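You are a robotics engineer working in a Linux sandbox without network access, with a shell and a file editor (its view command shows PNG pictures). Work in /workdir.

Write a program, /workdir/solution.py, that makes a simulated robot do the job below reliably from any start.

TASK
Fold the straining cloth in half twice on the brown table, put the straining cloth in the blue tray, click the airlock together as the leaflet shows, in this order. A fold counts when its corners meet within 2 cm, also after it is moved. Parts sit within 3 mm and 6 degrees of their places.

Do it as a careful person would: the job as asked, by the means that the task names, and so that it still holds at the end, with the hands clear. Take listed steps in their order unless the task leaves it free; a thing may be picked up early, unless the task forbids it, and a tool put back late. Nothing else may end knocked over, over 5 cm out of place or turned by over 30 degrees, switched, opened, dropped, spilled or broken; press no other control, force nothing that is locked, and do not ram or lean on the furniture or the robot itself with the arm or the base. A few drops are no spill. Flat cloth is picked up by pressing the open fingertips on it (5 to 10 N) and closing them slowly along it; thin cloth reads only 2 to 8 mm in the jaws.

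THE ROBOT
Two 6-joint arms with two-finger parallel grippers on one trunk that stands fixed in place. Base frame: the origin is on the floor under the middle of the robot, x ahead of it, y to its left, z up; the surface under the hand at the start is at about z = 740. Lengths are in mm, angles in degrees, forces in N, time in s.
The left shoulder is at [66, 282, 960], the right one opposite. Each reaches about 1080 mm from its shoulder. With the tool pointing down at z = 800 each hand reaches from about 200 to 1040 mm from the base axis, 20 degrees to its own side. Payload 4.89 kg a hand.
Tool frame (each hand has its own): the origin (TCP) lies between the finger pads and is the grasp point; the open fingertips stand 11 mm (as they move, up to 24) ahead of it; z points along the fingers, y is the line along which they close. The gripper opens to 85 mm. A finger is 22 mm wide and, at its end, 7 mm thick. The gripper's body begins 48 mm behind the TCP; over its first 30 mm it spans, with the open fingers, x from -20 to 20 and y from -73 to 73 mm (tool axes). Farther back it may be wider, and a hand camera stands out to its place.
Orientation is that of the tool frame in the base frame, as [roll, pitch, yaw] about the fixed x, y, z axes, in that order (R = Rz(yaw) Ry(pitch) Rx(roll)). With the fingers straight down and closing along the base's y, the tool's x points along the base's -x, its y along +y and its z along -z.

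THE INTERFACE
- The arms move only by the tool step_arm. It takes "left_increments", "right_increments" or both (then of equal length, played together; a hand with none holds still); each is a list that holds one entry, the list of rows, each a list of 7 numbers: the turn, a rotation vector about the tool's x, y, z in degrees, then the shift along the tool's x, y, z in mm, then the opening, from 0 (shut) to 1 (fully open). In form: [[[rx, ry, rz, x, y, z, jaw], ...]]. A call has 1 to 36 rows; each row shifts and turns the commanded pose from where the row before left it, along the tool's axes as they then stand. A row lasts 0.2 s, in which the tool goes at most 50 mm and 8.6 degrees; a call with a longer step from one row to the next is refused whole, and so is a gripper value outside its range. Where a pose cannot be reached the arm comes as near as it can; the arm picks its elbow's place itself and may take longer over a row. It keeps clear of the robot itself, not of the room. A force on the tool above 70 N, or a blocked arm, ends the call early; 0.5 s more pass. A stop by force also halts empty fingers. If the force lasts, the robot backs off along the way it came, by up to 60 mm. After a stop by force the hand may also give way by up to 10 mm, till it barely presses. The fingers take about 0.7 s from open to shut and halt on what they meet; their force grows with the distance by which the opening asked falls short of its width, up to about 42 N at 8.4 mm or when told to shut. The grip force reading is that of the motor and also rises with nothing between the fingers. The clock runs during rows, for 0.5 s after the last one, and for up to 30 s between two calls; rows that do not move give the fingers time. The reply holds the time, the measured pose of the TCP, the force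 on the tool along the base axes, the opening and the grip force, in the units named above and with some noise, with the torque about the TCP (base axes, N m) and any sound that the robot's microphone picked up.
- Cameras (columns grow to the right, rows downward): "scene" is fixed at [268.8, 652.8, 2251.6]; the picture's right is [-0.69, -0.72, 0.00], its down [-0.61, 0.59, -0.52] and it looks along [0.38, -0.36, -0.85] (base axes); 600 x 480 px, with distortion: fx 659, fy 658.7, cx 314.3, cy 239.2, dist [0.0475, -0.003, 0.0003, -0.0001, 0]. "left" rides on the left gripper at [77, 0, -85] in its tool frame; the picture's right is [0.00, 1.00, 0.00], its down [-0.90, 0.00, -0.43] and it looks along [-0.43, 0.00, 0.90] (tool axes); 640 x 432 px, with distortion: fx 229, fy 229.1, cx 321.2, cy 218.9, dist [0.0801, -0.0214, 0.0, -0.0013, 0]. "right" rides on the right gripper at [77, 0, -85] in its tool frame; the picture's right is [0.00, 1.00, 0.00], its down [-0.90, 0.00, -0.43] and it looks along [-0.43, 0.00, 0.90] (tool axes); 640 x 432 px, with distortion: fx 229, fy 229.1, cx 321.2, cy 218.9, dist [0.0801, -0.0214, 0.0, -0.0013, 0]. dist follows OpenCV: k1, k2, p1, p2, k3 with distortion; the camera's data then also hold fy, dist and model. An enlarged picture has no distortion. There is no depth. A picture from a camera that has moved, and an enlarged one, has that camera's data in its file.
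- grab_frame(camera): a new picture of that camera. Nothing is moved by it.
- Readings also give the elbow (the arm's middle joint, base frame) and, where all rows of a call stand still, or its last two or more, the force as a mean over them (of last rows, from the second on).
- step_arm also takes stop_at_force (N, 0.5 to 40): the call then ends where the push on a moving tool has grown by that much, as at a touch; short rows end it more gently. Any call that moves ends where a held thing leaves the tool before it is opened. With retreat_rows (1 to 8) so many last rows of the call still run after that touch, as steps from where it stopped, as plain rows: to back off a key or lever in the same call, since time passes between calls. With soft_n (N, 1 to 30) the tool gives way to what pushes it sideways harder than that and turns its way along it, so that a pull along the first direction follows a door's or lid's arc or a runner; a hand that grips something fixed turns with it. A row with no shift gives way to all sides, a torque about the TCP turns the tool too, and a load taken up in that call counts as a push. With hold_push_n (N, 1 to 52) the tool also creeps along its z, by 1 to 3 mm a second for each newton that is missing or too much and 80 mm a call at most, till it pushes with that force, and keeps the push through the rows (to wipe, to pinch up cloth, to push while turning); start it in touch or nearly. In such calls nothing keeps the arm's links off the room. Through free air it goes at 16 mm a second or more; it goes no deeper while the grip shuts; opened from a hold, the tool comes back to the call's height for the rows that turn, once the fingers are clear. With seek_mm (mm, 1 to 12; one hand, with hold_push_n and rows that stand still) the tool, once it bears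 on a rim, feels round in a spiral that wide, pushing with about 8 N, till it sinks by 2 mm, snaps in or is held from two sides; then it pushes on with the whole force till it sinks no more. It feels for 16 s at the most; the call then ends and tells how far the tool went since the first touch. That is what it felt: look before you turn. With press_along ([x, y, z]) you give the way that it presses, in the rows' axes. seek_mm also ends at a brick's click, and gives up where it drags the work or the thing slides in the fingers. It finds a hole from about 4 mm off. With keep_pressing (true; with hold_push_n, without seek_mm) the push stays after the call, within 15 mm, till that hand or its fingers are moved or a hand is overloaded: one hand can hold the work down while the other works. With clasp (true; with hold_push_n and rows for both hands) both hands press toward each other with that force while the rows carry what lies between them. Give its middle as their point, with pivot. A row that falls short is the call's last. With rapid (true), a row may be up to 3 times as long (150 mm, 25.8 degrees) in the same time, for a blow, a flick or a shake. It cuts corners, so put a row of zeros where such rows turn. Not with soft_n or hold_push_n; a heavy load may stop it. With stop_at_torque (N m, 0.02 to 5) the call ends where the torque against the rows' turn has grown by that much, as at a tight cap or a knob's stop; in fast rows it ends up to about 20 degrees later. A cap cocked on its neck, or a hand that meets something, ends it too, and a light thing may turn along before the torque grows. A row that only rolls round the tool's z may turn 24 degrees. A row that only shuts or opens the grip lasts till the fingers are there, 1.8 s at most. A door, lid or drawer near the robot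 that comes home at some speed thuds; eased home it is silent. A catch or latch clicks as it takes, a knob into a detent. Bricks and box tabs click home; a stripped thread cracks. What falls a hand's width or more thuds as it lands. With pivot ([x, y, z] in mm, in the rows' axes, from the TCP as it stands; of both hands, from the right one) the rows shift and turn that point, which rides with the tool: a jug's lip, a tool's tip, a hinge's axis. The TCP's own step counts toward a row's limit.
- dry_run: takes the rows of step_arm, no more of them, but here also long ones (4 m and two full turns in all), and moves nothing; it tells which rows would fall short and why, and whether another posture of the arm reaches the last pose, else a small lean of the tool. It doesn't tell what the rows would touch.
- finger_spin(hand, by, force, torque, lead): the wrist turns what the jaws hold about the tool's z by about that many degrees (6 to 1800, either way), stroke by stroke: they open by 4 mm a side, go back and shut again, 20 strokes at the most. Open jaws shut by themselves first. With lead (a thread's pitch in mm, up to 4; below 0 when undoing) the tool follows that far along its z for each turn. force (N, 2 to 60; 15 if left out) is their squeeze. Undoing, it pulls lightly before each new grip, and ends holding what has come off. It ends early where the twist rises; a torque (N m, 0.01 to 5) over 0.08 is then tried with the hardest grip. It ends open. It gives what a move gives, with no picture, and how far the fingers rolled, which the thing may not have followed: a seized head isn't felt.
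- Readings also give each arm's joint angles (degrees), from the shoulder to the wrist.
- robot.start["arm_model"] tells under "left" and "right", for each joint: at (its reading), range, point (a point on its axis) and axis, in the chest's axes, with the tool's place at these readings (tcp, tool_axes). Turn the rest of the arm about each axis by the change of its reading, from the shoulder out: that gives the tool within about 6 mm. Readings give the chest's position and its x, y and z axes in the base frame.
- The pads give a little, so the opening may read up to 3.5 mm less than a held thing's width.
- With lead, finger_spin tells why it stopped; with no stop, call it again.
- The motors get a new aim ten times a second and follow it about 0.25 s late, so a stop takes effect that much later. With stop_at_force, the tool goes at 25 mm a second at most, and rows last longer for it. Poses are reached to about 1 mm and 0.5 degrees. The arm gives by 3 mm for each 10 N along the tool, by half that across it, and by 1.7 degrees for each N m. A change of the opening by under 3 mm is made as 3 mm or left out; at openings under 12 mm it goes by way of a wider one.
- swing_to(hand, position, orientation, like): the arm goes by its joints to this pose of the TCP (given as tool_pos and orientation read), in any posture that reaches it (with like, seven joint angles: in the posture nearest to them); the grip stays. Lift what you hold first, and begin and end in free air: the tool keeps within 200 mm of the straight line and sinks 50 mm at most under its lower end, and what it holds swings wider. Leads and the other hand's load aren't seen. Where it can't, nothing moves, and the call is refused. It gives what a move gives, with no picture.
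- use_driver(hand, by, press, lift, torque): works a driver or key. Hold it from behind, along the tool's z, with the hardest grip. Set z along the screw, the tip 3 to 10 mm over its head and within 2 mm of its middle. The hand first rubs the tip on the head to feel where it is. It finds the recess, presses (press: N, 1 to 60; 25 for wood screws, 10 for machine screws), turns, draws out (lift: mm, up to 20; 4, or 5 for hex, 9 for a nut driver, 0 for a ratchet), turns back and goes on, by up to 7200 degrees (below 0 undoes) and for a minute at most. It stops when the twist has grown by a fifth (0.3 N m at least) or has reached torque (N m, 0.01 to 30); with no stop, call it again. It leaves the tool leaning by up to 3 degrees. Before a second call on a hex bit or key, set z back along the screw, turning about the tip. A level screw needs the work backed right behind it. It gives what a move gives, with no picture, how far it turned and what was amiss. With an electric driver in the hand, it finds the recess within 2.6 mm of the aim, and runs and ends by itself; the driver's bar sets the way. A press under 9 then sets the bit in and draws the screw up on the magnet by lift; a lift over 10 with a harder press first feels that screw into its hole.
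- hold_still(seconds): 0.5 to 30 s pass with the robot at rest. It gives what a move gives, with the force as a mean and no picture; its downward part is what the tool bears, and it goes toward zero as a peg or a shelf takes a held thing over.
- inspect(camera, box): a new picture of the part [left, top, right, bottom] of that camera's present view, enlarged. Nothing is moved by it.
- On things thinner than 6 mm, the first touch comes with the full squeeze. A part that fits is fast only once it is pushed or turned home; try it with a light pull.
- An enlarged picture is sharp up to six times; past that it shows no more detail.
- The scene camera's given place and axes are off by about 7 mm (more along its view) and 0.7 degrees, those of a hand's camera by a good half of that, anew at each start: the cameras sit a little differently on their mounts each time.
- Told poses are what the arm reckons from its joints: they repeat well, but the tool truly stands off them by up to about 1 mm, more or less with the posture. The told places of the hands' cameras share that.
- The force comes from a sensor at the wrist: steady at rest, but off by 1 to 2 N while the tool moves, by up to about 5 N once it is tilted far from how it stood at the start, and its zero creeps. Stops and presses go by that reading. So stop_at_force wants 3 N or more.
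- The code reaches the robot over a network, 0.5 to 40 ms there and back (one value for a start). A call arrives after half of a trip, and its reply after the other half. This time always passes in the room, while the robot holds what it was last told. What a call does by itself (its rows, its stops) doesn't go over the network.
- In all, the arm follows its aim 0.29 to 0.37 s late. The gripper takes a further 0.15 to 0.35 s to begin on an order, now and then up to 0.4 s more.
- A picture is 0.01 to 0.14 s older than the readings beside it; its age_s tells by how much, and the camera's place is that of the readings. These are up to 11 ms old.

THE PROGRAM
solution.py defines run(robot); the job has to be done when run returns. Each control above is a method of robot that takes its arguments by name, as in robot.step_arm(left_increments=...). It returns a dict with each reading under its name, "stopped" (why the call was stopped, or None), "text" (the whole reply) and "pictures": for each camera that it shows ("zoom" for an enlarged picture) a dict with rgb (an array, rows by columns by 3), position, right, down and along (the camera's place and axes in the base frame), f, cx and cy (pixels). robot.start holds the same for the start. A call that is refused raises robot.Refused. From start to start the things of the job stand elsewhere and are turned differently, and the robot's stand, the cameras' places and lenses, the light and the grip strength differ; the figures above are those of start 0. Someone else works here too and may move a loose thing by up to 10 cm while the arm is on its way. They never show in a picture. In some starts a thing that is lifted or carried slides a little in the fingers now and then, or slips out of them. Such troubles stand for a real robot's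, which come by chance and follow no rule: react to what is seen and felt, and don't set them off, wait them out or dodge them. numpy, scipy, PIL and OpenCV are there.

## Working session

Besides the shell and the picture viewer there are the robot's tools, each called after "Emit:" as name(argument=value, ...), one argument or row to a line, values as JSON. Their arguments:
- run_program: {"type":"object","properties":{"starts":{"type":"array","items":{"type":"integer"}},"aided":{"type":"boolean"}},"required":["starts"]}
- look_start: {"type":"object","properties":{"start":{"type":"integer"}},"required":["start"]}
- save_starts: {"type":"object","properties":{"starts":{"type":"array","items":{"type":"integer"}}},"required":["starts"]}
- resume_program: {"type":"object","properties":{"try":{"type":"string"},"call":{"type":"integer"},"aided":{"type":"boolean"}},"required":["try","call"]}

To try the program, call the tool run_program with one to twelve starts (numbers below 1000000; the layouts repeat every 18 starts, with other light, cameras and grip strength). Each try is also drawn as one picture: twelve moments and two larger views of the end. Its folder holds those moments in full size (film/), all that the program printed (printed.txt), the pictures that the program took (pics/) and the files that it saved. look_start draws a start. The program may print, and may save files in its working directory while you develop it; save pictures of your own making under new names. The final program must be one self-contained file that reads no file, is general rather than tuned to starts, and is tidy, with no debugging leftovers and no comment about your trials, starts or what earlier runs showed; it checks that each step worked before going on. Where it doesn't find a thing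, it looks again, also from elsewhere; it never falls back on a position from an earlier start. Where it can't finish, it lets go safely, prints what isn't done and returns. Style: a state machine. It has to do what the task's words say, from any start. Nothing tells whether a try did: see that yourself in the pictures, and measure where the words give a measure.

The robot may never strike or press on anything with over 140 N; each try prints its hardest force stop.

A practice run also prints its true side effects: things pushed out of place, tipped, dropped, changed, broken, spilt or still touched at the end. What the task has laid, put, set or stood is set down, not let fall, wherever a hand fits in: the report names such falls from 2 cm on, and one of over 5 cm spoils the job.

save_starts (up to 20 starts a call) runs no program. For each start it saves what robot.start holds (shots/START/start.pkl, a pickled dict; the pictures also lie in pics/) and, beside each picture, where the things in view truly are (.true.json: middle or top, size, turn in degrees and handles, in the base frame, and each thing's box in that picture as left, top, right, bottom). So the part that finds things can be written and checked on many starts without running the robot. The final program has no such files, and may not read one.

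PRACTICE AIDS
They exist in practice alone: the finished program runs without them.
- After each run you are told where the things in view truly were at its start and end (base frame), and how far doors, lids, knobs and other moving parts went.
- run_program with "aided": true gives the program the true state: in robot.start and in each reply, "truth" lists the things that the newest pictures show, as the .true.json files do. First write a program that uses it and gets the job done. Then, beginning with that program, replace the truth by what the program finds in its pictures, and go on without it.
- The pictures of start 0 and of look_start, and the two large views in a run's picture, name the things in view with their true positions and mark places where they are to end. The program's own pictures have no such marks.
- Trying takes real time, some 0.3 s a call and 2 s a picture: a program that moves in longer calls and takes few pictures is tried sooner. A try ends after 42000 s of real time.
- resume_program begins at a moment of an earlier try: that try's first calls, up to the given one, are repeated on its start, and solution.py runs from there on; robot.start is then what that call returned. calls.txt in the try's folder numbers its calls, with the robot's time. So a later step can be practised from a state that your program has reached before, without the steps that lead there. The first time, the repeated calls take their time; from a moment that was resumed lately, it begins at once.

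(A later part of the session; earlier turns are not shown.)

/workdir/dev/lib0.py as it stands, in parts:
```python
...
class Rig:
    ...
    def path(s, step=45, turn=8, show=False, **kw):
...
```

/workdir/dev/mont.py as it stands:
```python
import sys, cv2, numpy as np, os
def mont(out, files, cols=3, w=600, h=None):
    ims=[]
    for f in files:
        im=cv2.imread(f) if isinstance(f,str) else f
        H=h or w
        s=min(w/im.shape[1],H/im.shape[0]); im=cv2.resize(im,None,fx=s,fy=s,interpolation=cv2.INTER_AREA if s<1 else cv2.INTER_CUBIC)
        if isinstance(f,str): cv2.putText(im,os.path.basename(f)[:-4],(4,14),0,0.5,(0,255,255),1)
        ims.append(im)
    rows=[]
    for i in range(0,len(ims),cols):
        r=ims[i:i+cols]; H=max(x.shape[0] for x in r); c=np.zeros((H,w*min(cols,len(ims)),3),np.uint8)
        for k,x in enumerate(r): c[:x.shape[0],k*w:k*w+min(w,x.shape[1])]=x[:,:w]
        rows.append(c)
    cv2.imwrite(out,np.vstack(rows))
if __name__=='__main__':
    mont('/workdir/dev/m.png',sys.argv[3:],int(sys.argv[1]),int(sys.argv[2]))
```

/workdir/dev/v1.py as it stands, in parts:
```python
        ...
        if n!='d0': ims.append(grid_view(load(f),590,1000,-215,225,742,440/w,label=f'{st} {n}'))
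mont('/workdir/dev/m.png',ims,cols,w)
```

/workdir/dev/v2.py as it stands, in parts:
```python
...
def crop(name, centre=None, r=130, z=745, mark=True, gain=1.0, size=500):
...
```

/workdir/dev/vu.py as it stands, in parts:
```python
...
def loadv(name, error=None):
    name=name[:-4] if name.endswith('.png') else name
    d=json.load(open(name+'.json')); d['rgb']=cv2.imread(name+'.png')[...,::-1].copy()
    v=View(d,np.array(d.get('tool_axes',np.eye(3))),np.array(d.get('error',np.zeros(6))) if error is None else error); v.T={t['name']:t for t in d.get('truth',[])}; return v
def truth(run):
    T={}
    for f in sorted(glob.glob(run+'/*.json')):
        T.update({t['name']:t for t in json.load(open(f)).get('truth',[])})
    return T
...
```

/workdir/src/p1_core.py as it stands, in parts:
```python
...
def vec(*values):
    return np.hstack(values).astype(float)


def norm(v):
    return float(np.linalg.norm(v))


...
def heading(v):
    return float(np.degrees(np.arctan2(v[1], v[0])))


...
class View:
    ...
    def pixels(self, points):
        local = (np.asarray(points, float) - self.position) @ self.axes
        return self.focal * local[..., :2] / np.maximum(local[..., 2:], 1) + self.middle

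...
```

```bash
cd /workdir && sed -n 420,800p src/p3_job.py
```

```text
        self.arms.go(hand, in_reach(hand, self.arms.pose(hand).moved(0, 0, 45)), step=15)

    def draw_nearer(self, part):
        """With the right arm at full stretch, take a part by the ends of the fingers and slide it nearer."""
        place = self.bench.place[part.name]
        out = bearing('right', place)
        pose = Pose(vec(place, 0), out, 48 * toward(out), 2 * part.radius + 26).standing(max(part.top - 14, TABLE + 7))
        near, before = (pose.moved(*(-back * toward(out)), 0) for back in (75, 110))
        self.bench.use('right', before)
        self.arms.touch({'right': [pose]}, 5, step=5)
        self.arms.grip(['right'], 2 * part.radius - 5.5)
        self.arms.go('right', near.but(jaw=None), step=8)
        self.arms.grip(['right'], pose.jaw)
        self.arms.go('right', before, before.moved(0, 0, 50), step=15)
        self.bench.place[part.name] = near.tip[:2]

    def move(self, part, spot):
        """Set the bell or the cap on another spot with the right hand, carrying it low."""
        place = self.locate('right', part)
        if norm(place - ARM_AXIS['right'][:2]) > FARTHEST:
            self.draw_nearer(part)
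            place = self.locate('right', part)
        lean = max(lean_for('right', each, TABLE + 45) for each in (place, spot))
        here, there = (astride(each, max(TABLE + 3, part.top - 20), bearing('right', each), lean, 2 * part.radius)
                       for each in (place, spot))
        self.take('right', part, here)
        self.arms.go('right', there.moved(0, 0, 40).but(jaw=None), step=30)
        if not self.holding():
            raise Trouble(f'the {part.name} has slipped from the fingers')
        self.set_down(there)
        self.bench.place[part.name] = spot

    def put_back(self):
        """Return a held part to where it was taken from."""
        if self.holding():
            hand, _, pose = self.grasp
            self.bench.travel(TRAVEL + 20 if hand == 'left' else 0, **{hand: in_reach(hand, pose.moved(0, 0, 40))})
            self.set_down(pose)


# ---------------------------------------------------------------- the job

FOLDING, LAYING, TIDYING, CLICKING = STEPS = ('folding the cloth twice', 'laying it in the tray',
                                              'putting the tray back', 'clicking the airlock together')
TRAY_ASIDE = vec(128, -488)        # the tray waits here, x from the table's edge, while the cloth needs the room
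PARKING = [vec(x, y) for y in (-555, -480) for x in (905, 975, 1045)]


class Job:
    """The state machine. Each state does one step and gives the next state."""

    def __init__(self, robot):
        self.bench = Bench(robot)
        self.arms, self.parts, self.cloth = self.bench.arms, PartWork(self.bench), None
        self.tray_home = self.outline = self.last_spread = None
        self.folds, self.tray_fetched = 0, False
        self.loose = [CHAMBER, BELL, CAP]
        self.undone = set(STEPS)

    # Getting ready

    def survey(self):
        bench, place = self.bench, self.bench.place
        place['jar'] = bench.search('left', 'jar', lambda *scene: find_jar(*scene, True))
        bench.calibrate('left', 'jar', LID_TOP, 70, lambda *scene: find_jar(*scene, True), 190)
        bench.locate_jar(True)
        place['chamber'] = bench.search('left', 'chamber', lambda *scene: find_block(*scene, bench.solids('jar')))
        place['cap'] = bench.search('right', 'cap', find_cap)
        bench.calibrate('right', 'cap', TABLE + CAP_HEIGHT / 2, 50, find_cap, 260)
        place['bell'] = bench.search('right', 'bell', find_bell)
        self.cloth = ClothWork(bench, bench.locate_edge())
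        return self.shift_tray

    def slide_tray(self, middle, angle):
        """Take the tray by its near wall and slide it, along the front of the table for the way across."""
        def at(place, turn):
            return Pose(vec(place - (TRAY / 2 - 2) * toward(turn), TABLE + 12), turn + 90)

        for _ in range(3):
            now, turn = self.bench.locate_tray()
            if norm(now - middle) < 12 and abs(turn - angle) < 5:
                return
            self.bench.use('right', at(now, turn).moved(0, 0, 22).but(jaw=26))
            if self.arms.touch({'right': [at(now, turn)]}, 5):
                raise Trouble("the fingers met something at the tray's wall")
            self.arms.grip(['right'], 0)
            if self.arms.width('right') < HELD:
                raise Trouble("the tray's wall was missed")
            self.tray_home = self.tray_home or (now, turn)
            front = self.cloth.edge + TRAY_ASIDE[0]
            self.arms.go('right', at(vec(front, now[1]), 0), at(vec(front, middle[1]), 0), at(middle, angle), step=15)
            self.arms.grip(['right'], 16)
            self.arms.go('right', at(middle, angle).moved(0, 0, 40), step=15)
        raise Trouble('the tray does not stay where it is put')

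    def shift_tray(self):
        self.tray_fetched = False
        self.slide_tray(TRAY_ASIDE + (self.cloth.edge, 0), 0)
        return self.park_parts

    def park_parts(self):
        def free_spot(view, *_):
            return next((spot for spot in PARKING for plan in [Plan.around(view, vec(spot, TABLE), 32, 1)]
                         if plan.seen.all() and np.mean(abs(plan.warmth) > 0.12) < 0.01), None)

        for part in (BELL, CAP):
            x, y = self.bench.place[part.name]
            if x < self.cloth.edge + 375 + part.radius and y > self.cloth.line - 220:
                self.parts.move(part, self.bench.search('right', 'free spot', free_spot))
        return self.assess_cloth

    # The cloth

    def assess_cloth(self):
        """Choose the next step from the way the cloth lies."""
        outline = self.outline = self.cloth.see()
        if outline.points[:, 0].min() < self.cloth.edge - 4:
            return self.pull_in
        if self.folds == 2 and outline.is_oblong(CLOTH / 2, CLOTH / 2):
            self.undone.discard(FOLDING)
            return self.put_in_tray if self.tray_fetched else self.fetch_tray
        self.undone.add(FOLDING)
        if self.tray_fetched:
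            return self.shift_tray
        if self.folds and outline.is_oblong(CLOTH, CLOTH / 2):
            return self.second_fold if abs(bounding_box(outline.points)[1]) < 25 else self.turn_strip
        self.folds = 0
        front = outline.front()
        if front and front.clean and front.length > CLOTH - 10 and outline.cover > 0.72:
            return self.first_fold
        if front and front.length > 250 and outline.cover > 0.6 and self.last_spread == self.spread_by_pinch:
            return self.spread_by_front
        return self.spread_by_pinch

    def pull_in(self):
        """Slide cloth that stands out over the table's edge back onto it, by its far side."""
        (_, right), (far, left) = np.percentile(self.outline.points, (3, 97), axis=0)
        across = {'left': left - 60, 'right': right + 60} if left - right > 290 else {'right': (left + right) / 2}
        spots = {hand: self.outline.pinch_spot(vec(far - 60, y), toward(90), 56) for hand, y in across.items()}
        self.cloth.slide(spots, 0, 56, 2 ** self.folds, spots['right'], [(spots['right'] + (40, 0), 0)])
        return self.assess_cloth

    def spread_by_pinch(self):
        """Pinch both ends of an edge and lay the cloth out from them."""
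        edges, heaped = self.outline.edges(), self.outline.cover < 0.35
        if self.last_spread == self.spread_by_front:
            edges.sort(key=lambda edge: abs(edge.inward[0]) > 0.75)
        self.last_spread = self.spread_by_pinch
        self.cloth.pinch(self.cloth.plan_pinch(self.outline, edges[:6], 36 if heaped else 48))
        self.cloth.hang(350)
        self.cloth.pull_taut()
        self.cloth.draw_on(285 if heaped else 305)
        return self.assess_cloth

    def spread_by_front(self):
        """Lay the cloth out anew from the corners of its front side."""
        self.last_spread, front = self.spread_by_front, self.outline.front()
        self.cloth.take_front(front.middle, front.inward, front.length, 1, self.cloth.line)
        self.cloth.hang_front()
        self.cloth.pull_taut()
        self.cloth.draw_on(CLOTH - 8)
        return self.assess_cloth

    def first_fold(self):
        """Take the front side of the spread cloth and fold it onto the opposite one."""
        cloth, front = self.cloth, self.outline.front()
        self.last_spread = self.spread_by_front
        cloth.take_front(front.middle, front.inward, front.length, 1, cloth.line)
        cloth.hang_front()
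        left, right = cloth.drape()
        if norm(left - right) < CLOTH - 12:
            raise Trouble('a lower corner of the cloth is turned in')
        inward = left_of(unit(right - left))
        cloth.close_fold((left + right) / 2, inward, 1)
        self.outline = cloth.see()
        if ((self.outline.points - left) @ inward).min() < -20 and self.outline.front():
            return self.spread_by_front    # the upper layer stands out too far: open the fold by it
        self.folds = 1
        return self.assess_cloth

    def turn_strip(self):
        """Turn the once folded cloth on the table till one of its ends faces the robot."""
        middle, angle, _, _ = bounding_box(self.outline.points)
        along = toward(angle % 180)
        across, turn, y = -left_of(along), 180 - angle % 180, self.cloth.line
        track = [(vec(self.cloth.edge + toward(gone) @ (CLOTH / 4, CLOTH / 2) + max(0, gone - 75), y),
                  turn * gone / 90) for gone in range(15, 91, 15)]
        spots = {'left': middle + 112 * along + 22 * across, 'right': middle - 112 * along - 38 * across}
        self.cloth.slide(spots, 70 - turn, 56, 2, middle, track)
        return self.assess_cloth

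    def front_side(self):
        """The middle of the folded cloth's side that faces the robot, the way in from it, and its length."""
        middle, angle, _, _ = bounding_box(self.outline.points)
        inward = toward(wrap(angle, 90))
        depth, across = ((self.outline.points - middle) @ way for way in (inward, left_of(inward)))
        right, left = np.percentile(across[depth < depth.min() + 65], (3, 97))
        front = np.median(depth[(depth < 0) & (across > right + 10) & (across < left - 10)])
        return middle + front * inward + (left + right) / 2 * left_of(inward), inward, left - right

    def second_fold(self):
        """Take the near end of the strip and fold it onto the other; the corners are on the right of both."""
        cloth = self.cloth
        if not cloth.hold:
            cloth.take_front(*self.front_side(), 2, cloth.line + 20)
        cloth.hang_front()
        left, right = cloth.drape()
        along = unit(left - right)
        cloth.close_fold(right + (cloth.half_span + INSET) * along, -left_of(along), 2)
        self.folds = 2
        return self.assess_cloth

    def fetch_tray(self):
        """Bring the tray up beside the folded cloth, where both hands reach it."""
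        beside = self.outline.points[:, 1].min() - TRAY / 2 - 30
        self.slide_tray(vec(self.cloth.edge + TRAY_ASIDE[0], beside), 0)
        self.tray_fetched = True
        return self.assess_cloth

    def put_in_tray(self):
        """Take the folded cloth by the side that has its corners and lay it in the tray, crease first."""
        cloth = self.cloth
        middle, inward, width = self.front_side()
        tray, angle = self.bench.locate_tray()
        cloth.take_front(middle, inward, width, 4, middle[1])
        if self.arms.width('right') < FOUR_LAYERS:
            return self.second_fold        # only one end of the strip was caught, so its ends do not meet
        cloth.carry((-4, 30, 58), (25, 110, 45), (80, 185, 38), step=25)
        cloth.check_hold()
        cloth.lay_end(tray - 72 * toward(angle), toward(angle),
                      ((150, 185, 38), (166, 168, 38), (136, 142, 40), (86, 96, 43), (42, 50, 44), (BITE + 5, 28, 44),
                       (BITE + 2, 20, 44)))
        cloth.release(18, (-22, 10), (-45, 55))
        return self.check_tray

    def check_tray(self):
        """See that the cloth lies within the tray's walls; else slide it to the middle."""
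        tray, angle = self.bench.locate_tray()
        outline = self.outline = self.bench.search(
            'right', 'cloth', lambda view, *_: find_cloth(view, tray - 200, tray + 200), back=55)
        if not outline.is_oblong(CLOTH / 2, CLOTH / 2):
            return self.empty_tray
        if max(abs((outline.points - tray) @ toward(angle + turn)).max() for turn in (0, 90)) > TRAY / 2 - 3:
            middle = centroid(outline.points)
            self.cloth.slide({'right': middle + 30 * unit(tray - middle)}, angle, 56, 8, middle, [(tray, 0)])
            return self.check_tray
        self.undone.discard(LAYING)
        return self.return_tray

    def empty_tray(self):
        """The folds have come undone: lay the cloth back on the table."""
        self.undone.add(FOLDING)
        self.cloth.pinch({'right': Pose(vec(centroid(self.outline.points), 0), 90, jaw=48).standing(TABLE + 8)})
        self.cloth.hold = {'right': (self.cloth.line, 90)}
        self.cloth.put_down()
        return self.shift_tray

    def return_tray(self):
        if self.tray_home:
            self.slide_tray(*self.tray_home)
        self.undone.discard(TIDYING)
        return self.take_part

    # The airlock

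    def hand_over(self):
        """Bring the next part within the left hand's reach."""
        part = self.loose[0]
        self.bench.place[part.name] = self.bench.search('right', part.name, part.find)
        self.parts.move(part, vec(self.cloth.edge + 105, self.cloth.line + 60))
        return self.take_part

    def take_part(self):
        """Pick up the next part with the lean that the left hand will need over the jar."""
        part = self.loose[0]
        if norm(self.bench.place[part.name] - ARM_AXIS['left'][:2]) > 930:
            return self.hand_over
        place = self.parts.locate('left', part)
        lean = max(lean_for('left', self.bench.place['jar'], TRAVEL), lean_for('left', place, TABLE + 90))
        poses = [astride(place, part.top - part.bite, bearing('left', place) + turn, lean, 2 * part.radius + 22)
                 for turn in (0, 30, -30, 60, -60, 90, -90)]
        pose = max((pose for pose in poses if reachable('left', pose)),
                   key=lambda pose: min(self.bench.clearance(pose, 'jar'), 20))
        self.parts.take('left', part, pose.but(jaw=2 * part.radius).standing(part.top - part.bite))
        return self.seat_part

    def seat_part(self):
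        """Lower the held part into its place on the jar and let go."""
        if not self.parts.holding():
            return self.take_part
        _, part, taken = self.parts.grasp
        jar = self.bench.locate_jar(part is CHAMBER)
        lowest = part.seated - part.bite if part is not BELL else CHAMBER.seated + 1
        home = astride(jar, lowest, bearing('left', jar), norm(taken.lean), 2 * part.radius).but(jaw=None)
        above = home.moved(0, 0, part.entry + 8)
        self.arms.heard = ''
        self.arms.go('left', in_reach('left', above.moved(0, 0, 18)), above, step=20)
        if not self.arms.touch({'left': [home.moved(0, 0, -5)]}):
            raise Trouble(f'nothing bears the {part.name}')
        entered = home.tip[2] + min(2 + part.entry / 2, 8)
        for force, options in ((9, {}), (12, {'seek_mm': 6})):
            if self.arms.pose('left').tip[2] > entered:
                self.arms.press('left', force, [self.arms.jaw['left']] * 6, **options)
        if self.arms.pose('left').tip[2] > entered:
            raise Trouble(f'the {part.name} did not go in')
        if not self.parts.holding():
            return self.take_part
        self.parts.let_go()
        return self.press_part

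    def press_part(self):
        """Press the part home with the fingertips, and feel that its top is where it belongs."""
        part, jar = self.loose[0], self.bench.place['jar']
        lean = lean_for('left', jar, part.seated + 15)
        home = astride(jar + min(lean, 8) * toward(bearing('left', jar)), part.seated, bearing('left', jar), lean,
                       part.pressed_at)
        self.arms.go('left', in_reach('left', home.moved(0, 0, 30)))
        self.arms.grip(['left'], part.pressed_at)
        if not self.arms.touch({'left': [home.moved(0, 0, -5)]}):
            raise Trouble(f'the {part.name} is not on the jar')
        for force in (12,) if part is BELL else (20, 30, 40, 50):
            if 'snap' not in self.arms.heard:
                self.arms.press('left', force, [part.pressed_at] * 7)
        self.arms.go('left', home.moved(0, 0, 6))
        self.arms.touch({'left': [home.moved(0, 0, -5)]}, 3, step=1)
        proud = self.arms.pose('left').tip[2] - home.tip[2]
        self.arms.go('left', in_reach('left', home.moved(0, 0, 35)))
        if 'snap' not in self.arms.heard and proud > 1.8:
            raise Trouble(f'the {part.name} did not go home')
        self.loose.pop(0)
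        return self.take_part if self.loose else self.finish

    def finish(self):
        self.bench.travel(**REST)
        self.undone.discard(CLICKING)
        return None

    # Trouble

    def after_trouble(self, state):
        """Make things safe, and give the state from which to try again."""
        if state == self.seat_part:
            return self.seat_part
        self.let_go()
        if state in (self.pull_in, self.spread_by_pinch, self.spread_by_front, self.first_fold, self.turn_strip,
                     self.second_fold, self.put_in_tray):
            return self.assess_cloth
        return state

    def let_go(self):
        """Put down whatever is held, and take the hands out of the way."""
        if self.cloth:
            self.cloth.put_down()
        self.parts.put_back()
        for hand in HANDS:
            self.arms.grip([hand], max(self.arms.jaw[hand], 20))
        self.bench.travel(**REST)


def run(robot):
    job, mishaps = Job(robot), (Trouble, robot.Refused)
    state, visits = job.survey, Counter()
    try:
        while state:
            visits[state] += 1
            if visits[state] > (24 if state == job.assess_cloth else 9):
                raise Trouble(f'{state.__name__} has been tried too often')
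            try:
                state = state()
            except mishaps as trouble:
                print(f'{state.__name__}: {trouble}')
                state = job.after_trouble(state)
    except mishaps as trouble:
        print(f'giving up: {trouble}')
        for step in (job.let_go, job.return_tray, job.let_go):
            with suppress(*mishaps):
                step()
    print('not done: ' + ', '.join(step for step in STEPS if step in job.undone) if job.undone else 'done')
```

```bash
cd /workdir && cat build.sh; cat dev/wrap.py; echo ------; cat dev/m_full.py; echo -----; cat dev/m_air.py; echo -----; cat dev/m_res.py; echo ----; cat dev/vu.py; echo ----; cat dev/v2.py; echo; ls dev
```

```text
#!/bin/sh
cd /workdir
if [ -n "$1" ]; then cat src/p1_core.py src/p2_vision.py src/p3_job.py dev/wrap.py dev/m_$1.py > solution.py; else cat src/p1_core.py src/p2_vision.py src/p3_job.py > solution.py; fi
python3 -m py_compile solution.py && wc -l solution.py


# ======================= development wrapper
import json, os, time, traceback
LOG = open('log.txt', 'w'); T0 = time.time(); TRUE = {}; SHOTS = [0]; STATE = ['init']; JOB = []
def log(*a): print(*a, file=LOG, flush=True)
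def r1(v): return np.round(np.asarray(v, float), 1).tolist()
def corners_true():
    c = TRUE.get('straining cloth'); return np.array(c['own_corners'], float) if c and 'own_corners' in c else None
def gaps():
    k = corners_true()
    if k is None: return None
    D = np.linalg.norm(k[:, None] - k[None], axis=2); return np.round(np.sort(D[np.triu_indices(4, 1)])).astype(int).tolist()
LAST = {}
def status(arms):
    out = f"t{arms.reading['time_s']:.0f}"
    for h in HANDS:
        p = arms.pose(h); now = vec(p.tip, arms.width(h))
        if h not in LAST or norm(now - LAST[h]) > 1.8 or norm(arms.force(h)) > 4:
            out += f" {h[0]}({p.tip[0]:.0f},{p.tip[1]:.0f},{p.tip[2]:.1f}) w{arms.width(h)}" + (f" F{np.round(arms.force(h)).astype(int).tolist()}" if norm(arms.force(h)) > 4 else ''); LAST[h] = now
    return out
_look = Camera.look
def look(self, low, high, z):
    v = _look(self, low, high, z); SHOTS[0] += 1; name = f'{SHOTS[0]:03d}_{STATE[0]}_{self.hand[0]}'
    TRUE.update({t['name']: t for t in self.arms.reading.get('truth', [])})
    cv2.imwrite(name + '.png', v.rgb[..., ::-1])
    json.dump({**{k: np.asarray(x).tolist() for k, x in v.picture.items() if k != 'rgb'}, 'tool_axes': v.tool_axes.tolist(), 'error': self.error.tolist(), 'region': [r1(low), r1(high)], 'truth': list(TRUE.values())}, open(name + '.json', 'w'))
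    log('   shot', name[:3]); return v
Camera.look = look
_note = Arms.note
CALLS = [0]
def note(self, reply):
    out = _note(self, reply); CALLS[0] += 1
    extra = [l[:150] for l in reply['text'].splitlines() if any(k in l for k in ('heard', 'out of reach', 'would meet', 'first touch', 'stopped')) and 'as much as was asked' not in l]
    if extra: log('      !', *extra)
    return out
Arms.note = note
def traced(owner, name, after=None):
    fn = getattr(owner, name)
    def wrapped(self, *a, **kw):
        out = fn(self, *a, **kw)
        log(f'  {name}', after(self, out, *a) if after else '', status(self.arms if hasattr(self, 'arms') else self)); return out
    wrapped.__name__ = name; setattr(owner, name, wrapped)
NAMES = {'jar': 'starter jar', 'chamber': 'airlock chamber', 'bell': 'airlock bell', 'cap': 'airlock cap'}
def off(name, p):
    t = TRUE.get(NAMES[name]); return f'{name} {r1(p)}' + (f" off {r1(p - vec(*t['centre'][:2]))}" if t else '')
traced(Bench, 'locate', lambda s, out, h, name, *a: off(name, out))
traced(Bench, 'calibrate', lambda s, out, h, *a: np.round(s.camera[h].error, 2).tolist())
traced(Bench, 'locate_tray', lambda s, out: f"{r1(out[0])} {out[1]:.1f} true {[(t.get('centre'), t.get('yaw')) for n, t in TRUE.items() if 'tray' in n]}")
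def seen(s, o):
    k = corners_true(); b = bounding_box(o.points)
    return (f"cover {o.cover:.2f} box {r1(b[0])} a{b[1]:.0f} {b[2]:.0f}x{b[3]:.0f} line {s.line:.0f}\n      true {None if k is None else k.astype(int).tolist()} gaps {gaps()}\n      edges "
            + '; '.join(f"{np.round(e.left).astype(int).tolist()}{np.round(e.right).astype(int).tolist()} L{e.length:.0f} m{e.merit:.0f}{' clean' * bool(e.clean)}" for e in o.edges()[:4]) + '\n     ')
traced(ClothWork, 'see', seen)
traced(ClothWork, 'see_corners', lambda s, out, *a: f"{r1(out)} L{norm(out[0]-out[1]):.0f} true {None if corners_true() is None else corners_true().astype(int).tolist()}")
for n in ('pinch', 'hang', 'pull_taut', 'slide', 'take_overhang', 'lay_end', 'draw_on'): traced(ClothWork, n)
_fs = filled_share
def filled_share(*a):
    v = _fs(*a); log(f'  filled {v:.2f}'); return v
traced(Bench, 'locate_edge', lambda s, out: out)
_me = mount_error
def mount_error(*a):
    e, d = _me(*a); log(f'  disagreement {d:.2f}'); return e, d
def peek(arms, tag, cams=('left', 'right'), box=(170, 60, 470, 300), scene=None):
    for c in cams:
        if c == 'scene':
            S = arms.robot.start['pictures']['scene']; v = View(S, np.eye(3), np.zeros(6)); m = v.pixels(scene); r = 75
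            b = [int(x) for x in (*np.clip(m - r, 0, (440, 320)), *np.clip(m + r, 160, (600, 480)))]
        else: b = list(box)
        rep = arms.note(arms.robot.inspect(camera=c, box=b)); TRUE.update({t['name']: t for t in rep.get('truth', [])})
        cv2.imwrite(f'p{SHOTS[0]:03d}_{STATE[0]}_{tag}_{c[0]}.png', np.asarray(rep['pictures']['zoom']['rgb'])[..., ::-1])
    k = corners_true(); log(f'  peek {tag}', None if k is None else k.round().astype(int).tolist(), gaps())
def around(owner, name, before=None, after=None):
    fn = getattr(owner, name)
    def wrapped(self, *a, **kw):
        if before: before(self, *a)
        out = fn(self, *a, **kw)
        if after: after(self, *a)
        return out
    wrapped.__name__ = name; setattr(owner, name, wrapped)
for n in ('take', 'set_down', 'draw_nearer'): traced(PartWork, n)
traced(Arms, 'grip', lambda s, out, h, *w: f'{list(h)} {w[-1]:.0f}'); traced(Arms, 'press', lambda s, out, h, f, *a: f); traced(Arms, 'touch', lambda s, out, *a: out); traced(Arms, 'can_move', lambda s, out, *a: out)
STATES = [n for n in 'survey shift_tray park_parts assess_cloth spread_by_pinch spread_by_front first_fold turn_strip second_fold put_in_tray check_tray empty_tray fetch_tray pull_in return_tray hand_over take_part seat_part press_part finish'.split() if hasattr(Job, n)] + list(globals().get('MORE_STATES', []))
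TRACE = []
def stated(name):
    fn = getattr(Job, name)
    def wrapped(self):
        STATE[0] = name; JOB[:] = [self]; log(f'== {name} c{CALLS[0]} rt{time.time()-T0:.0f}', status(self.arms))
        if name in ('spread_by_pinch', 'spread_by_front', 'first_fold'): TRACE.append({'spread_by_pinch': 'P', 'spread_by_front': 'E', 'first_fold': 'F'}[name] + f'{self.outline.cover:.2f}')
        if name in ('turn_strip', 'second_fold') and gaps(): TRACE.append(f'{name[:4]}{gaps()[:2]}')
        if name in ('put_in_tray', 'return_tray') and gaps() and not any(t.startswith(name[:4]) for t in TRACE): TRACE.append(f'{name[:4]}[{gaps()[-1]}]')
        jump = detour(self, name)
        if jump is not False: return jump
        try: return fn(self)
        except Exception as e: log('  TROUBLE', repr(e), status(self.arms)); raise
    wrapped.__name__ = name; setattr(Job, name, wrapped)
for n in STATES: stated(n)
_run = run
def run(robot):
    try: _run(robot)
    except Exception:
        log(traceback.format_exc()); print('CRASH', traceback.format_exc()[-400:])
    log('TRACE', *TRACE); print(*TRACE, f'rt={time.time()-T0:.0f}')
START = int(os.getcwd().split('start')[-1].split('_')[0])
------
def detour(job, name):
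    if name.startswith('spread') and sum(t[0] in 'PEF' for t in TRACE) > 9: raise ValueError("too many rounds")
    return False
folding = lambda: STATE[0] in ('first_fold', 'second_fold', 'put_in_tray')
around(ClothWork, 'take_overhang', after=lambda s, *a: peek(s.arms, 'taken'))
around(ClothWork, 'release', before=lambda s, *a: folding() and peek(s.arms, 'laid'))
-----
def detour(job, name):
    if name == 'assess_cloth': return job.return_tray
    return False
_move = PartWork.move
def move(self, part, spot): return _move(self, part, spot - (62, 0) if spot[1] > -300 else spot)
PartWork.move = move
-----
def detour(job, name): return False
def run(robot):
    arms = Arms(robot); edge = 593.0
    arms.jaw = {h: 14 for h in HANDS}
    hold = {'left': (-70 + 333 / 2 - 16, 90), 'right': (-70 - 333 / 2 + 16, 90)}
    def show(tag):
        peek(arms, tag, ['left']); print(tag, [arms.width(h) for h in HANDS], corners_true()[[0, 3]].tolist())
    arms.grip(hold, 0); show('a')
    p = arms.pose('left')
    arms.grip(['left'], 26); show('b')
    arms.go('left', p.moved(-5, 0, 5), step=3); show('c')
    arms.grip(['left'], 0); show('d')
    arms.go('left', p.moved(0, 0, 2), step=3); show('e')
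----
import sys, json, glob, os; sys.path.insert(0,'/workdir/dev')
from mont import mont
for part in ('p1_core','p2_vision'):
    f=f'/workdir/src/{part}.py'
    if os.path.exists(f): exec(compile(open(f).read(),f,'exec'))
def loadv(name, error=None):
    name=name[:-4] if name.endswith('.png') else name
    d=json.load(open(name+'.json')); d['rgb']=cv2.imread(name+'.png')[...,::-1].copy()
    v=View(d,np.array(d.get('tool_axes',np.eye(3))),np.array(d.get('error',np.zeros(6))) if error is None else error); v.T={t['name']:t for t in d.get('truth',[])}; return v
def truth(run):
    T={}
    for f in sorted(glob.glob(run+'/*.json')):
        T.update({t['name']:t for t in json.load(open(f)).get('truth',[])})
    return T
def heat(a,lo,hi): return cv2.applyColorMap(np.uint8(np.clip((a-lo)/(hi-lo),0,1)*255),cv2.COLORMAP_TURBO)
def up(im): return np.ascontiguousarray(np.swapaxes(im,0,1)[::-1,::-1])
----
import sys; sys.path.insert(0,'/workdir/dev')
from vu import *
def crop(name, centre=None, r=130, z=745, mark=True, gain=1.0, size=500):
    v=loadv(name); k=v.T.get('straining cloth',{}).get('own_corners')
    if centre is None: centre=np.mean(k,0)[:2]
    centre=vec(*centre)
    P=v.pixels([[centre[0]+a*r,centre[1]+b*r,z] for a in(-1,1) for b in(-1,1)])
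    lo=np.maximum(P.min(0),0).astype(int); hi=np.minimum(P.max(0),v.rgb.shape[1::-1]).astype(int)
    im=np.clip(v.rgb[lo[1]:hi[1],lo[0]:hi[0],::-1]*gain,0,255).astype(np.uint8); s=size/max(im.shape[:2]); im=cv2.resize(im,None,fx=s,fy=s,interpolation=cv2.INTER_CUBIC)
    if mark and k is not None:
        for p in (v.pixels(k)-lo)*s: cv2.circle(im,tuple(int(x) for x in p),2,(0,0,255),-1)
    cv2.putText(im,name.split('start')[-1][:22],(4,14),0,0.5,(0,255,255),1); return im

a1.py
al.py
e1.py
e2.py
e3.py
e4.py
e5.py
e6.py
e7.py
e8.py
e9.py
ed.py
ik.py
leaf.png
lib0.py
lib1.py
lib2.py
lib3.py
lib4.py
m.png
m_air.py
m_full.py
m_res.py
mock.py
mock2.py
mont.py
s_depth.py
s_fold.py
sc0.png
sc1.png
sc2.png
sol_016.py
src_015
src_016
t1.py
t2.py
t_cloth.py
t_find.py
t_reg.py
tour.py
util.py
v1.py
v2.py
vu.py
wrap.py
```

```bash
cd /workdir && cp -r src dev/src_019 && for s in 309 311 316; do echo == $s; ls runs/019_start$s | grep -c png; grep -n -E "TROUBLE|heard|^== (hand_over|take_part|seat|park)" runs/019_start$s/log.txt | head -30; done; ls runs/019_start309 | tail -40
```

```text
== 309
128
32:== park_parts c62 rt208 t91
162:== take_part c207 rt2615 t388
170:== seat_part c217 rt2657 t403
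185:      ! heard: snap
189:== take_part c234 rt2771 t432 l(942,192,953.5) w21.2
190:== hand_over c234 rt2771 t432
201:  TROUBLE Trouble('the right hand stopped short of [702.  -8. 795.]: stopped in row 6 (right hand): the held thing left the tool; the commanded pose is now the measured one') t456 r(886,-113,795.0) w14.8
204:== hand_over c254 rt2854 t462 r(639,-399,989.3) w19.4
214:  TROUBLE Trouble('the bell is not where it was') t492 r(996,-203,893.2) w19.4
217:== hand_over c283 rt2950 t497 r(639,-400,988.8) w19.4
226:  TROUBLE Trouble('the bell is not where it was') t525 r(1012,-270,892.9) w19.4
229:== hand_over c309 rt3041 t531 r(640,-399,989.8) w19.4
239:  TROUBLE Trouble('the bell is not where it was') t563 r(1004,-221,892.6) w19.4
242:== hand_over c338 rt3144 t569 r(639,-399,991.1) w19.4
252:  TROUBLE Trouble('the bell is not where it was') t597 r(937,-258,893.7) w19.4
255:== hand_over c366 rt3233 t602 r(640,-400,990.6) w19.4
265:  TROUBLE Trouble('the bell is not where it was') t630 r(974,-119,893.1) w19.4
268:== hand_over c394 rt3325 t635 r(640,-400,989.3) w19.4
278:  TROUBLE Trouble('the bell is not where it was') t663 r(972,-117,892.7) w19.4
281:== hand_over c422 rt3415 t668 r(639,-398,990.2) w19.4
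291:  TROUBLE Trouble('the bell is not where it was') t697 r(972,-118,893.2) w19.4
294:== hand_over c450 rt3508 t702 r(640,-399,990.3) w19.4
303:  TROUBLE Trouble('the bell is not where it was') t722 r(942,-259,892.9) w19.4
== 311
72
32:== park_parts c62 rt210 t91
42:  TROUBLE Trouble('the bell has slipped from the fingers') t110 r(905,-556,792.6) w14.8
45:== park_parts c78 rt293 t115 r(640,-399,989.7) w20.0
54:  TROUBLE Trouble('the bell is not where it was') t137 r(944,-49,892.8) w20.0
57:== park_parts c102 rt385 t142 r(639,-400,989.8) w20.0
== 316
137
32:== park_parts c62 rt233 t91
42:  TROUBLE Trouble('the right hand stopped short of [ 905. -555.  792.]: stopped in row 15 (right hand): the held thing left the tool; the commanded pose is now the measured one') t109 r(906,-526,793.4) w14.8
45:== park_parts c78 rt291 t114 r(640,-401,989.5) w19.9
54:  TROUBLE Trouble('the bell is not where it was') t136 r(948,-59,892.4) w19.9
57:== park_parts c102 rt387 t141 r(639,-399,991.9) w19.9
187:== take_part c247 rt2821 t442
195:== seat_part c257 rt2862 t456
205:      ! heard: snap
209:== take_part c272 rt2937 t479 l(954,256,953.6) w19.9
210:== hand_over c272 rt2937 t479
219:  TROUBLE Trouble('the bell is not where it was') t506 l(641,330,990.1) w19.9 r(916,-517,893.0) w16.0
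222:== hand_over c298 rt3027 t511 r(639,-401,989.0) w19.9
231:  TROUBLE Trouble('the bell is not where it was') t536 r(916,-517,892.9) w19.9
234:== hand_over c323 rt3107 t540 r(640,-400,989.5) w19.9
243:  TROUBLE Trouble('the bell is not where it was') t565 r(916,-517,893.2) w19.9
246:== hand_over c348 rt3188 t570 r(639,-401,989.8) w19.9
255:  TROUBLE Trouble('the bell is not where it was') t594 r(916,-517,893.7) w19.9
258:== hand_over c373 rt3266 t599 r(640,-400,989.6) w19.9
267:  TROUBLE Trouble('the bell is not where it was') t624 r(916,-517,893.2) w19.9
270:== hand_over c398 rt3345 t628 r(640,-400,990.1) w19.9
279:  TROUBLE Trouble('the bell is not where it was') t653 r(916,-518,893.1) w19.9
282:== hand_over c423 rt3427 t658 r(640,-399,988.5) w19.9
291:  TROUBLE Trouble('the bell is not where it was') t682 r(916,-518,892.5) w19.9
294:== hand_over c448 rt3510 t687 r(639,-401,990.0) w19.9
303:  TROUBLE Trouble('the bell is not where it was') t712 r(916,-518,892.5) w19.9
306:== hand_over c473 rt3589 t716 r(640,-399,989.7) w19.9
315:  TROUBLE Trouble('the bell is not where it was') t741 r(916,-518,893.8) w19.9
105_hand_over_r.png
106_hand_over_r.json
106_hand_over_r.png
107_hand_over_r.json
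107_hand_over_r.png
108_hand_over_r.json
108_hand_over_r.png
109_hand_over_r.json
109_hand_over_r.png
110_hand_over_r.json
110_hand_over_r.png
111_hand_over_r.json
111_hand_over_r.png
112_hand_over_r.json
112_hand_over_r.png
113_hand_over_r.json
113_hand_over_r.png
114_hand_over_r.json
114_hand_over_r.png
115_return_tray_r.json
115_return_tray_r.png
calls.txt
film
film.png
log.txt
p021_first_fold_taken_l.png
p021_first_fold_taken_r.png
p023_first_fold_laid_l.png
p023_first_fold_laid_r.png
p026_second_fold_taken_l.png
p026_second_fold_taken_r.png
p028_second_fold_laid_l.png
p028_second_fold_laid_r.png
p033_put_in_tray_laid_l.png
p033_put_in_tray_laid_r.png
p033_put_in_tray_taken_l.png
p033_put_in_tray_taken_r.png
pics
printed.txt
solution.py
```

```bash
cd /workdir && python3 - <<'E'
import sys; sys.path.insert(0,'dev')
from vu import *
for s in (309,311,316,312,317):
    T=truth(f'runs/019_start{s}')
    for n in ('airlock bell','airlock cap','airlock chamber'): print(s, T.get(n))
E
cat dev/mock2.py | head -120
```

```text
309 {'name': 'airlock bell', 'centre': [889.0, -215.0, 750.0], 'size': [20.0, 20.0, 32.0], 'yaw': -1.0, 'tilt': 90, 'foot_top_z': [740.0, 760.0]}
309 {'name': 'airlock cap', 'centre': [933.0, -301.0, 748.0], 'size': [39.0, 39.0, 16.0], 'yaw': 9.0, 'tilt': 0, 'foot_top_z': [740.0, 756.0]}
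309 {'name': 'airlock chamber', 'centre': [934.0, 195.0, 886.0], 'size': [33.0, 33.0, 69.0], 'yaw': 43.0, 'tilt': 0, 'foot_top_z': [851.0, 920.0]}
311 {'name': 'airlock bell', 'centre': [972.0, 4.0, 750.0], 'size': [20.0, 20.0, 32.0], 'yaw': 71.0, 'tilt': 90, 'foot_top_z': [740.0, 760.0]}
311 {'name': 'airlock cap', 'centre': [963.0, -319.0, 748.0], 'size': [39.0, 39.0, 16.0], 'yaw': -17.0, 'tilt': 0, 'foot_top_z': [740.0, 756.0]}
311 {'name': 'airlock chamber', 'centre': [713.0, 221.0, 781.0], 'size': [33.0, 33.0, 69.0], 'yaw': -25.0, 'tilt': 0, 'foot_top_z': [747.0, 816.0]}
316 {'name': 'airlock bell', 'centre': [861.0, -462.0, 750.0], 'size': [20.0, 20.0, 32.0], 'yaw': -168.0, 'tilt': 90, 'foot_top_z': [740.0, 760.0]}
316 {'name': 'airlock cap', 'centre': [993.0, -290.0, 748.0], 'size': [39.0, 39.0, 16.0], 'yaw': 31.0, 'tilt': 0, 'foot_top_z': [740.0, 756.0]}
316 {'name': 'airlock chamber', 'centre': [947.0, 258.0, 886.0], 'size': [33.0, 33.0, 69.0], 'yaw': 0.0, 'tilt': 0, 'foot_top_z': [851.0, 920.0]}
312 {'name': 'airlock bell', 'centre': [871.0, 276.0, 906.0], 'size': [20.0, 20.0, 32.0], 'yaw': 50.0, 'tilt': 0, 'foot_top_z': [890.0, 922.0]}
312 {'name': 'airlock cap', 'centre': [927.0, 266.0, 977.0], 'size': [39.0, 39.0, 16.0], 'yaw': 22.0, 'tilt': 6, 'foot_top_z': [967.0, 988.0]}
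312 {'name': 'airlock chamber', 'centre': [872.0, 275.0, 886.0], 'size': [33.0, 33.0, 69.0], 'yaw': -11.0, 'tilt': 0, 'foot_top_z': [851.0, 920.0]}
317 {'name': 'airlock bell', 'centre': [903.0, 297.0, 906.0], 'size': [20.0, 20.0, 32.0], 'yaw': 54.0, 'tilt': 0, 'foot_top_z': [890.0, 922.0]}
317 {'name': 'airlock cap', 'centre': [947.0, 289.0, 980.0], 'size': [39.0, 39.0, 16.0], 'yaw': 49.0, 'tilt': 8, 'foot_top_z': [968.0, 991.0]}
317 {'name': 'airlock chamber', 'centre': [902.0, 295.0, 886.0], 'size': [33.0, 33.0, 69.0], 'yaw': -22.0, 'tilt': 0, 'foot_top_z': [851.0, 920.0]}
"""runs the real program against scripted findings: catches coding errors and reach problems"""
import sys, os; sys.path.insert(0,'/workdir/dev')
import numpy as np
from mock import Mock
def poly(P):
    P=np.array(P,float); return np.vstack([np.linspace(a,b,int(np.linalg.norm(b-a)),endpoint=False) for a,b in zip(P,np.roll(P,-1,0))]).astype(np.float32)
for st in map(int, sys.argv[1:]):
    d = f'/tmp/mock/x_start{st}'; os.makedirs(d, exist_ok=True); os.chdir(d)
    ns = {'__name__':'solution'}; exec(compile(open('/workdir/solution.py').read(),'solution.py','exec'), ns)
    m = Mock(st % 18); T = m.things; xy = lambda n: np.array(T[n]['centre'][:2], float); job = lambda: ns['JOB'][0]; state = lambda: ns['STATE'][0]
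    m.draw = lambda pic, shape: {**pic, 'rgb': np.full((*shape, 3), (95, 69, 48), np.uint8)}
    ns['find_jar'] = lambda *a: xy('starter jar'); ns['find_block'] = ns['find_chamber'] = lambda *a: xy('airlock chamber')
    for n in ('cap', 'bell'):
        f = (lambda n: lambda *a: job().bench.place.get(n, xy('airlock ' + n)))(n); ns['find_' + n] = f; ns[n.upper()] = ns[n.upper()]._replace(find=f)
    tray = T.get('blue tray') or T['tray']; home = np.array(tray.get('centre', tray.get('top'))[:2], float), (tray['yaw'] + 45) % 90 - 45; aside = np.array([722.5, -488]), 0
    cnt = {}
    def find_tray(*a):
        s = state(); cnt[s] = cnt.get(s, 0) + 1
        if s in ('put_in_tray', 'check_tray') or (s == 'fetch_tray' and cnt[s] > 1): return np.array([722.5, job().cloth.line - 209]), 0
        return home if (s, cnt[s]) == ('shift_tray', 1) or (s == 'return_tray' and cnt[s] > 1) else aside
    ns['find_tray'] = find_tray; ns['mount_error'] = lambda *a: (np.zeros(6), 0); ns['find_table_edge'] = lambda *a: 594.5
    def shapes():
        y = job().cloth.line; sq = lambda x0, x1, r, y=y: [(x0, y + r), (x0, y - r), (x1, y - r), (x1, y + r)]
        yield [(828, 99), (700, -10), (734, -150), (880, -60)]
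        yield [(640, y + 150), (660, y - 170), (900, y - 100), (800, y + 60)]
        yield sq(625, 930, 150)
        yield sq(625, 930, 150)
        yield sq(625, 945, 167); yield sq(632, 800, 167); yield sq(632, 800, 167); yield sq(610, 944, 84, y); yield from [sq(632, 800, 84, y + 20)] * 4
    G = shapes()
    def find_cloth(view, low, high, *a, **kw):
        s = state(); y = job().cloth.line
        P = next(G) if s == 'assess_cloth' or high[0] == 1010 else [(632, y + 167), (632, y - 167), (690, y - 167), (690, y + 167)] if s == 'first_fold' else [(632, y + 104), (632, y - 64), (690, y - 64), (690, y + 104)] if s == 'second_fold' else np.array([722.5, y - 209]) + 84 * np.array([(-1, 1), (-1, -1), (1, -1), (1, 1)])
        return ns['Outline'](poly(P))
    ns['find_cloth'] = find_cloth; ns['filled_share'] = lambda *a: 1
    step = m.step_arm
    def step_arm(**kw):
        stop = kw.pop('stop_at_force', None)
        if stop and state().startswith('spread'): kw['stop_at_force'] = stop
        r = step(**kw)
        if stop and state() in ('press_part', 'seat_part'): r['stopped'] = 'touch'
        for h in ('left', 'right'):
            if any(abs(m.w[h] - w) < .1 for w in (28.5, 14.5, 33.5)): r[h + '_width'] = m.w[h] + 6
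        return r
    m.step_arm = step_arm; rep = m.reply
    def reply(*a, **k):
        r = rep(*a, **k)
        for h in ('left', 'right'):
            if any(abs(m.w[h] - w) < .1 for w in (28.5, 14.5, 33.5)): r[h + '_width'] = m.w[h] + 6
            if state() == 'put_in_tray' and m.w[h] < 1: r[h + '_width'] = 2.8
        return r
    m.reply = reply
    print('---', st); ns['run'](m); print('sim time', round(m.t))
```

```bash
cd /workdir && cat > dev/v3.py <<'E'
import sys; sys.path.insert(0,'/workdir/dev')
from v2 import *
ims=[]
for s in (309,311,316):
    fs=sorted(glob.glob(f'/workdir/runs/019_start{s}/[0-9]*_r.png')); got=[]
    for f in fs:
        v=loadv(f); t=v.T.get('airlock bell')
        if not t or t['tilt']<60: continue
        c=vec(*t['centre']); p=v.pixels(c)
        if not (0<p[0]<v.rgb.shape[1] and 0<p[1]<v.rgb.shape[0]): continue
        d=c-v.position; scale=v.focal/norm(d)
        key=(round(scale,0), round(heading(d)/20), round(np.degrees(np.arctan2(norm(d[:2]),-d[2]))/10))
        if key in [g[0] for g in got]: continue
        got.append((key,f,c,scale,d))
    for key,f,c,scale,d in sorted(got,key=lambda g:-g[3])[:6]:
        im=crop(f,c[:2],32,750,False,1.2,300); im=cv2.copyMakeBorder(im,0,300-im.shape[0],0,300-im.shape[1],0)
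        cv2.putText(im,f'{scale:.1f}px/mm h{heading(d):.0f} obl{np.degrees(np.arctan2(norm(d[:2]),-d[2])):.0f}',(4,290),0,0.5,(0,255,255),1); ims.append(im)
    while len(ims)%6: ims.append(np.zeros((300,300,3),np.uint8))
cv2.imwrite('/workdir/dev/m.png',np.vstack([np.hstack(ims[i:i+6]) for i in range(0,len(ims),6)]))
E
python3 dev/v3.py
```

```text
(no output)
```

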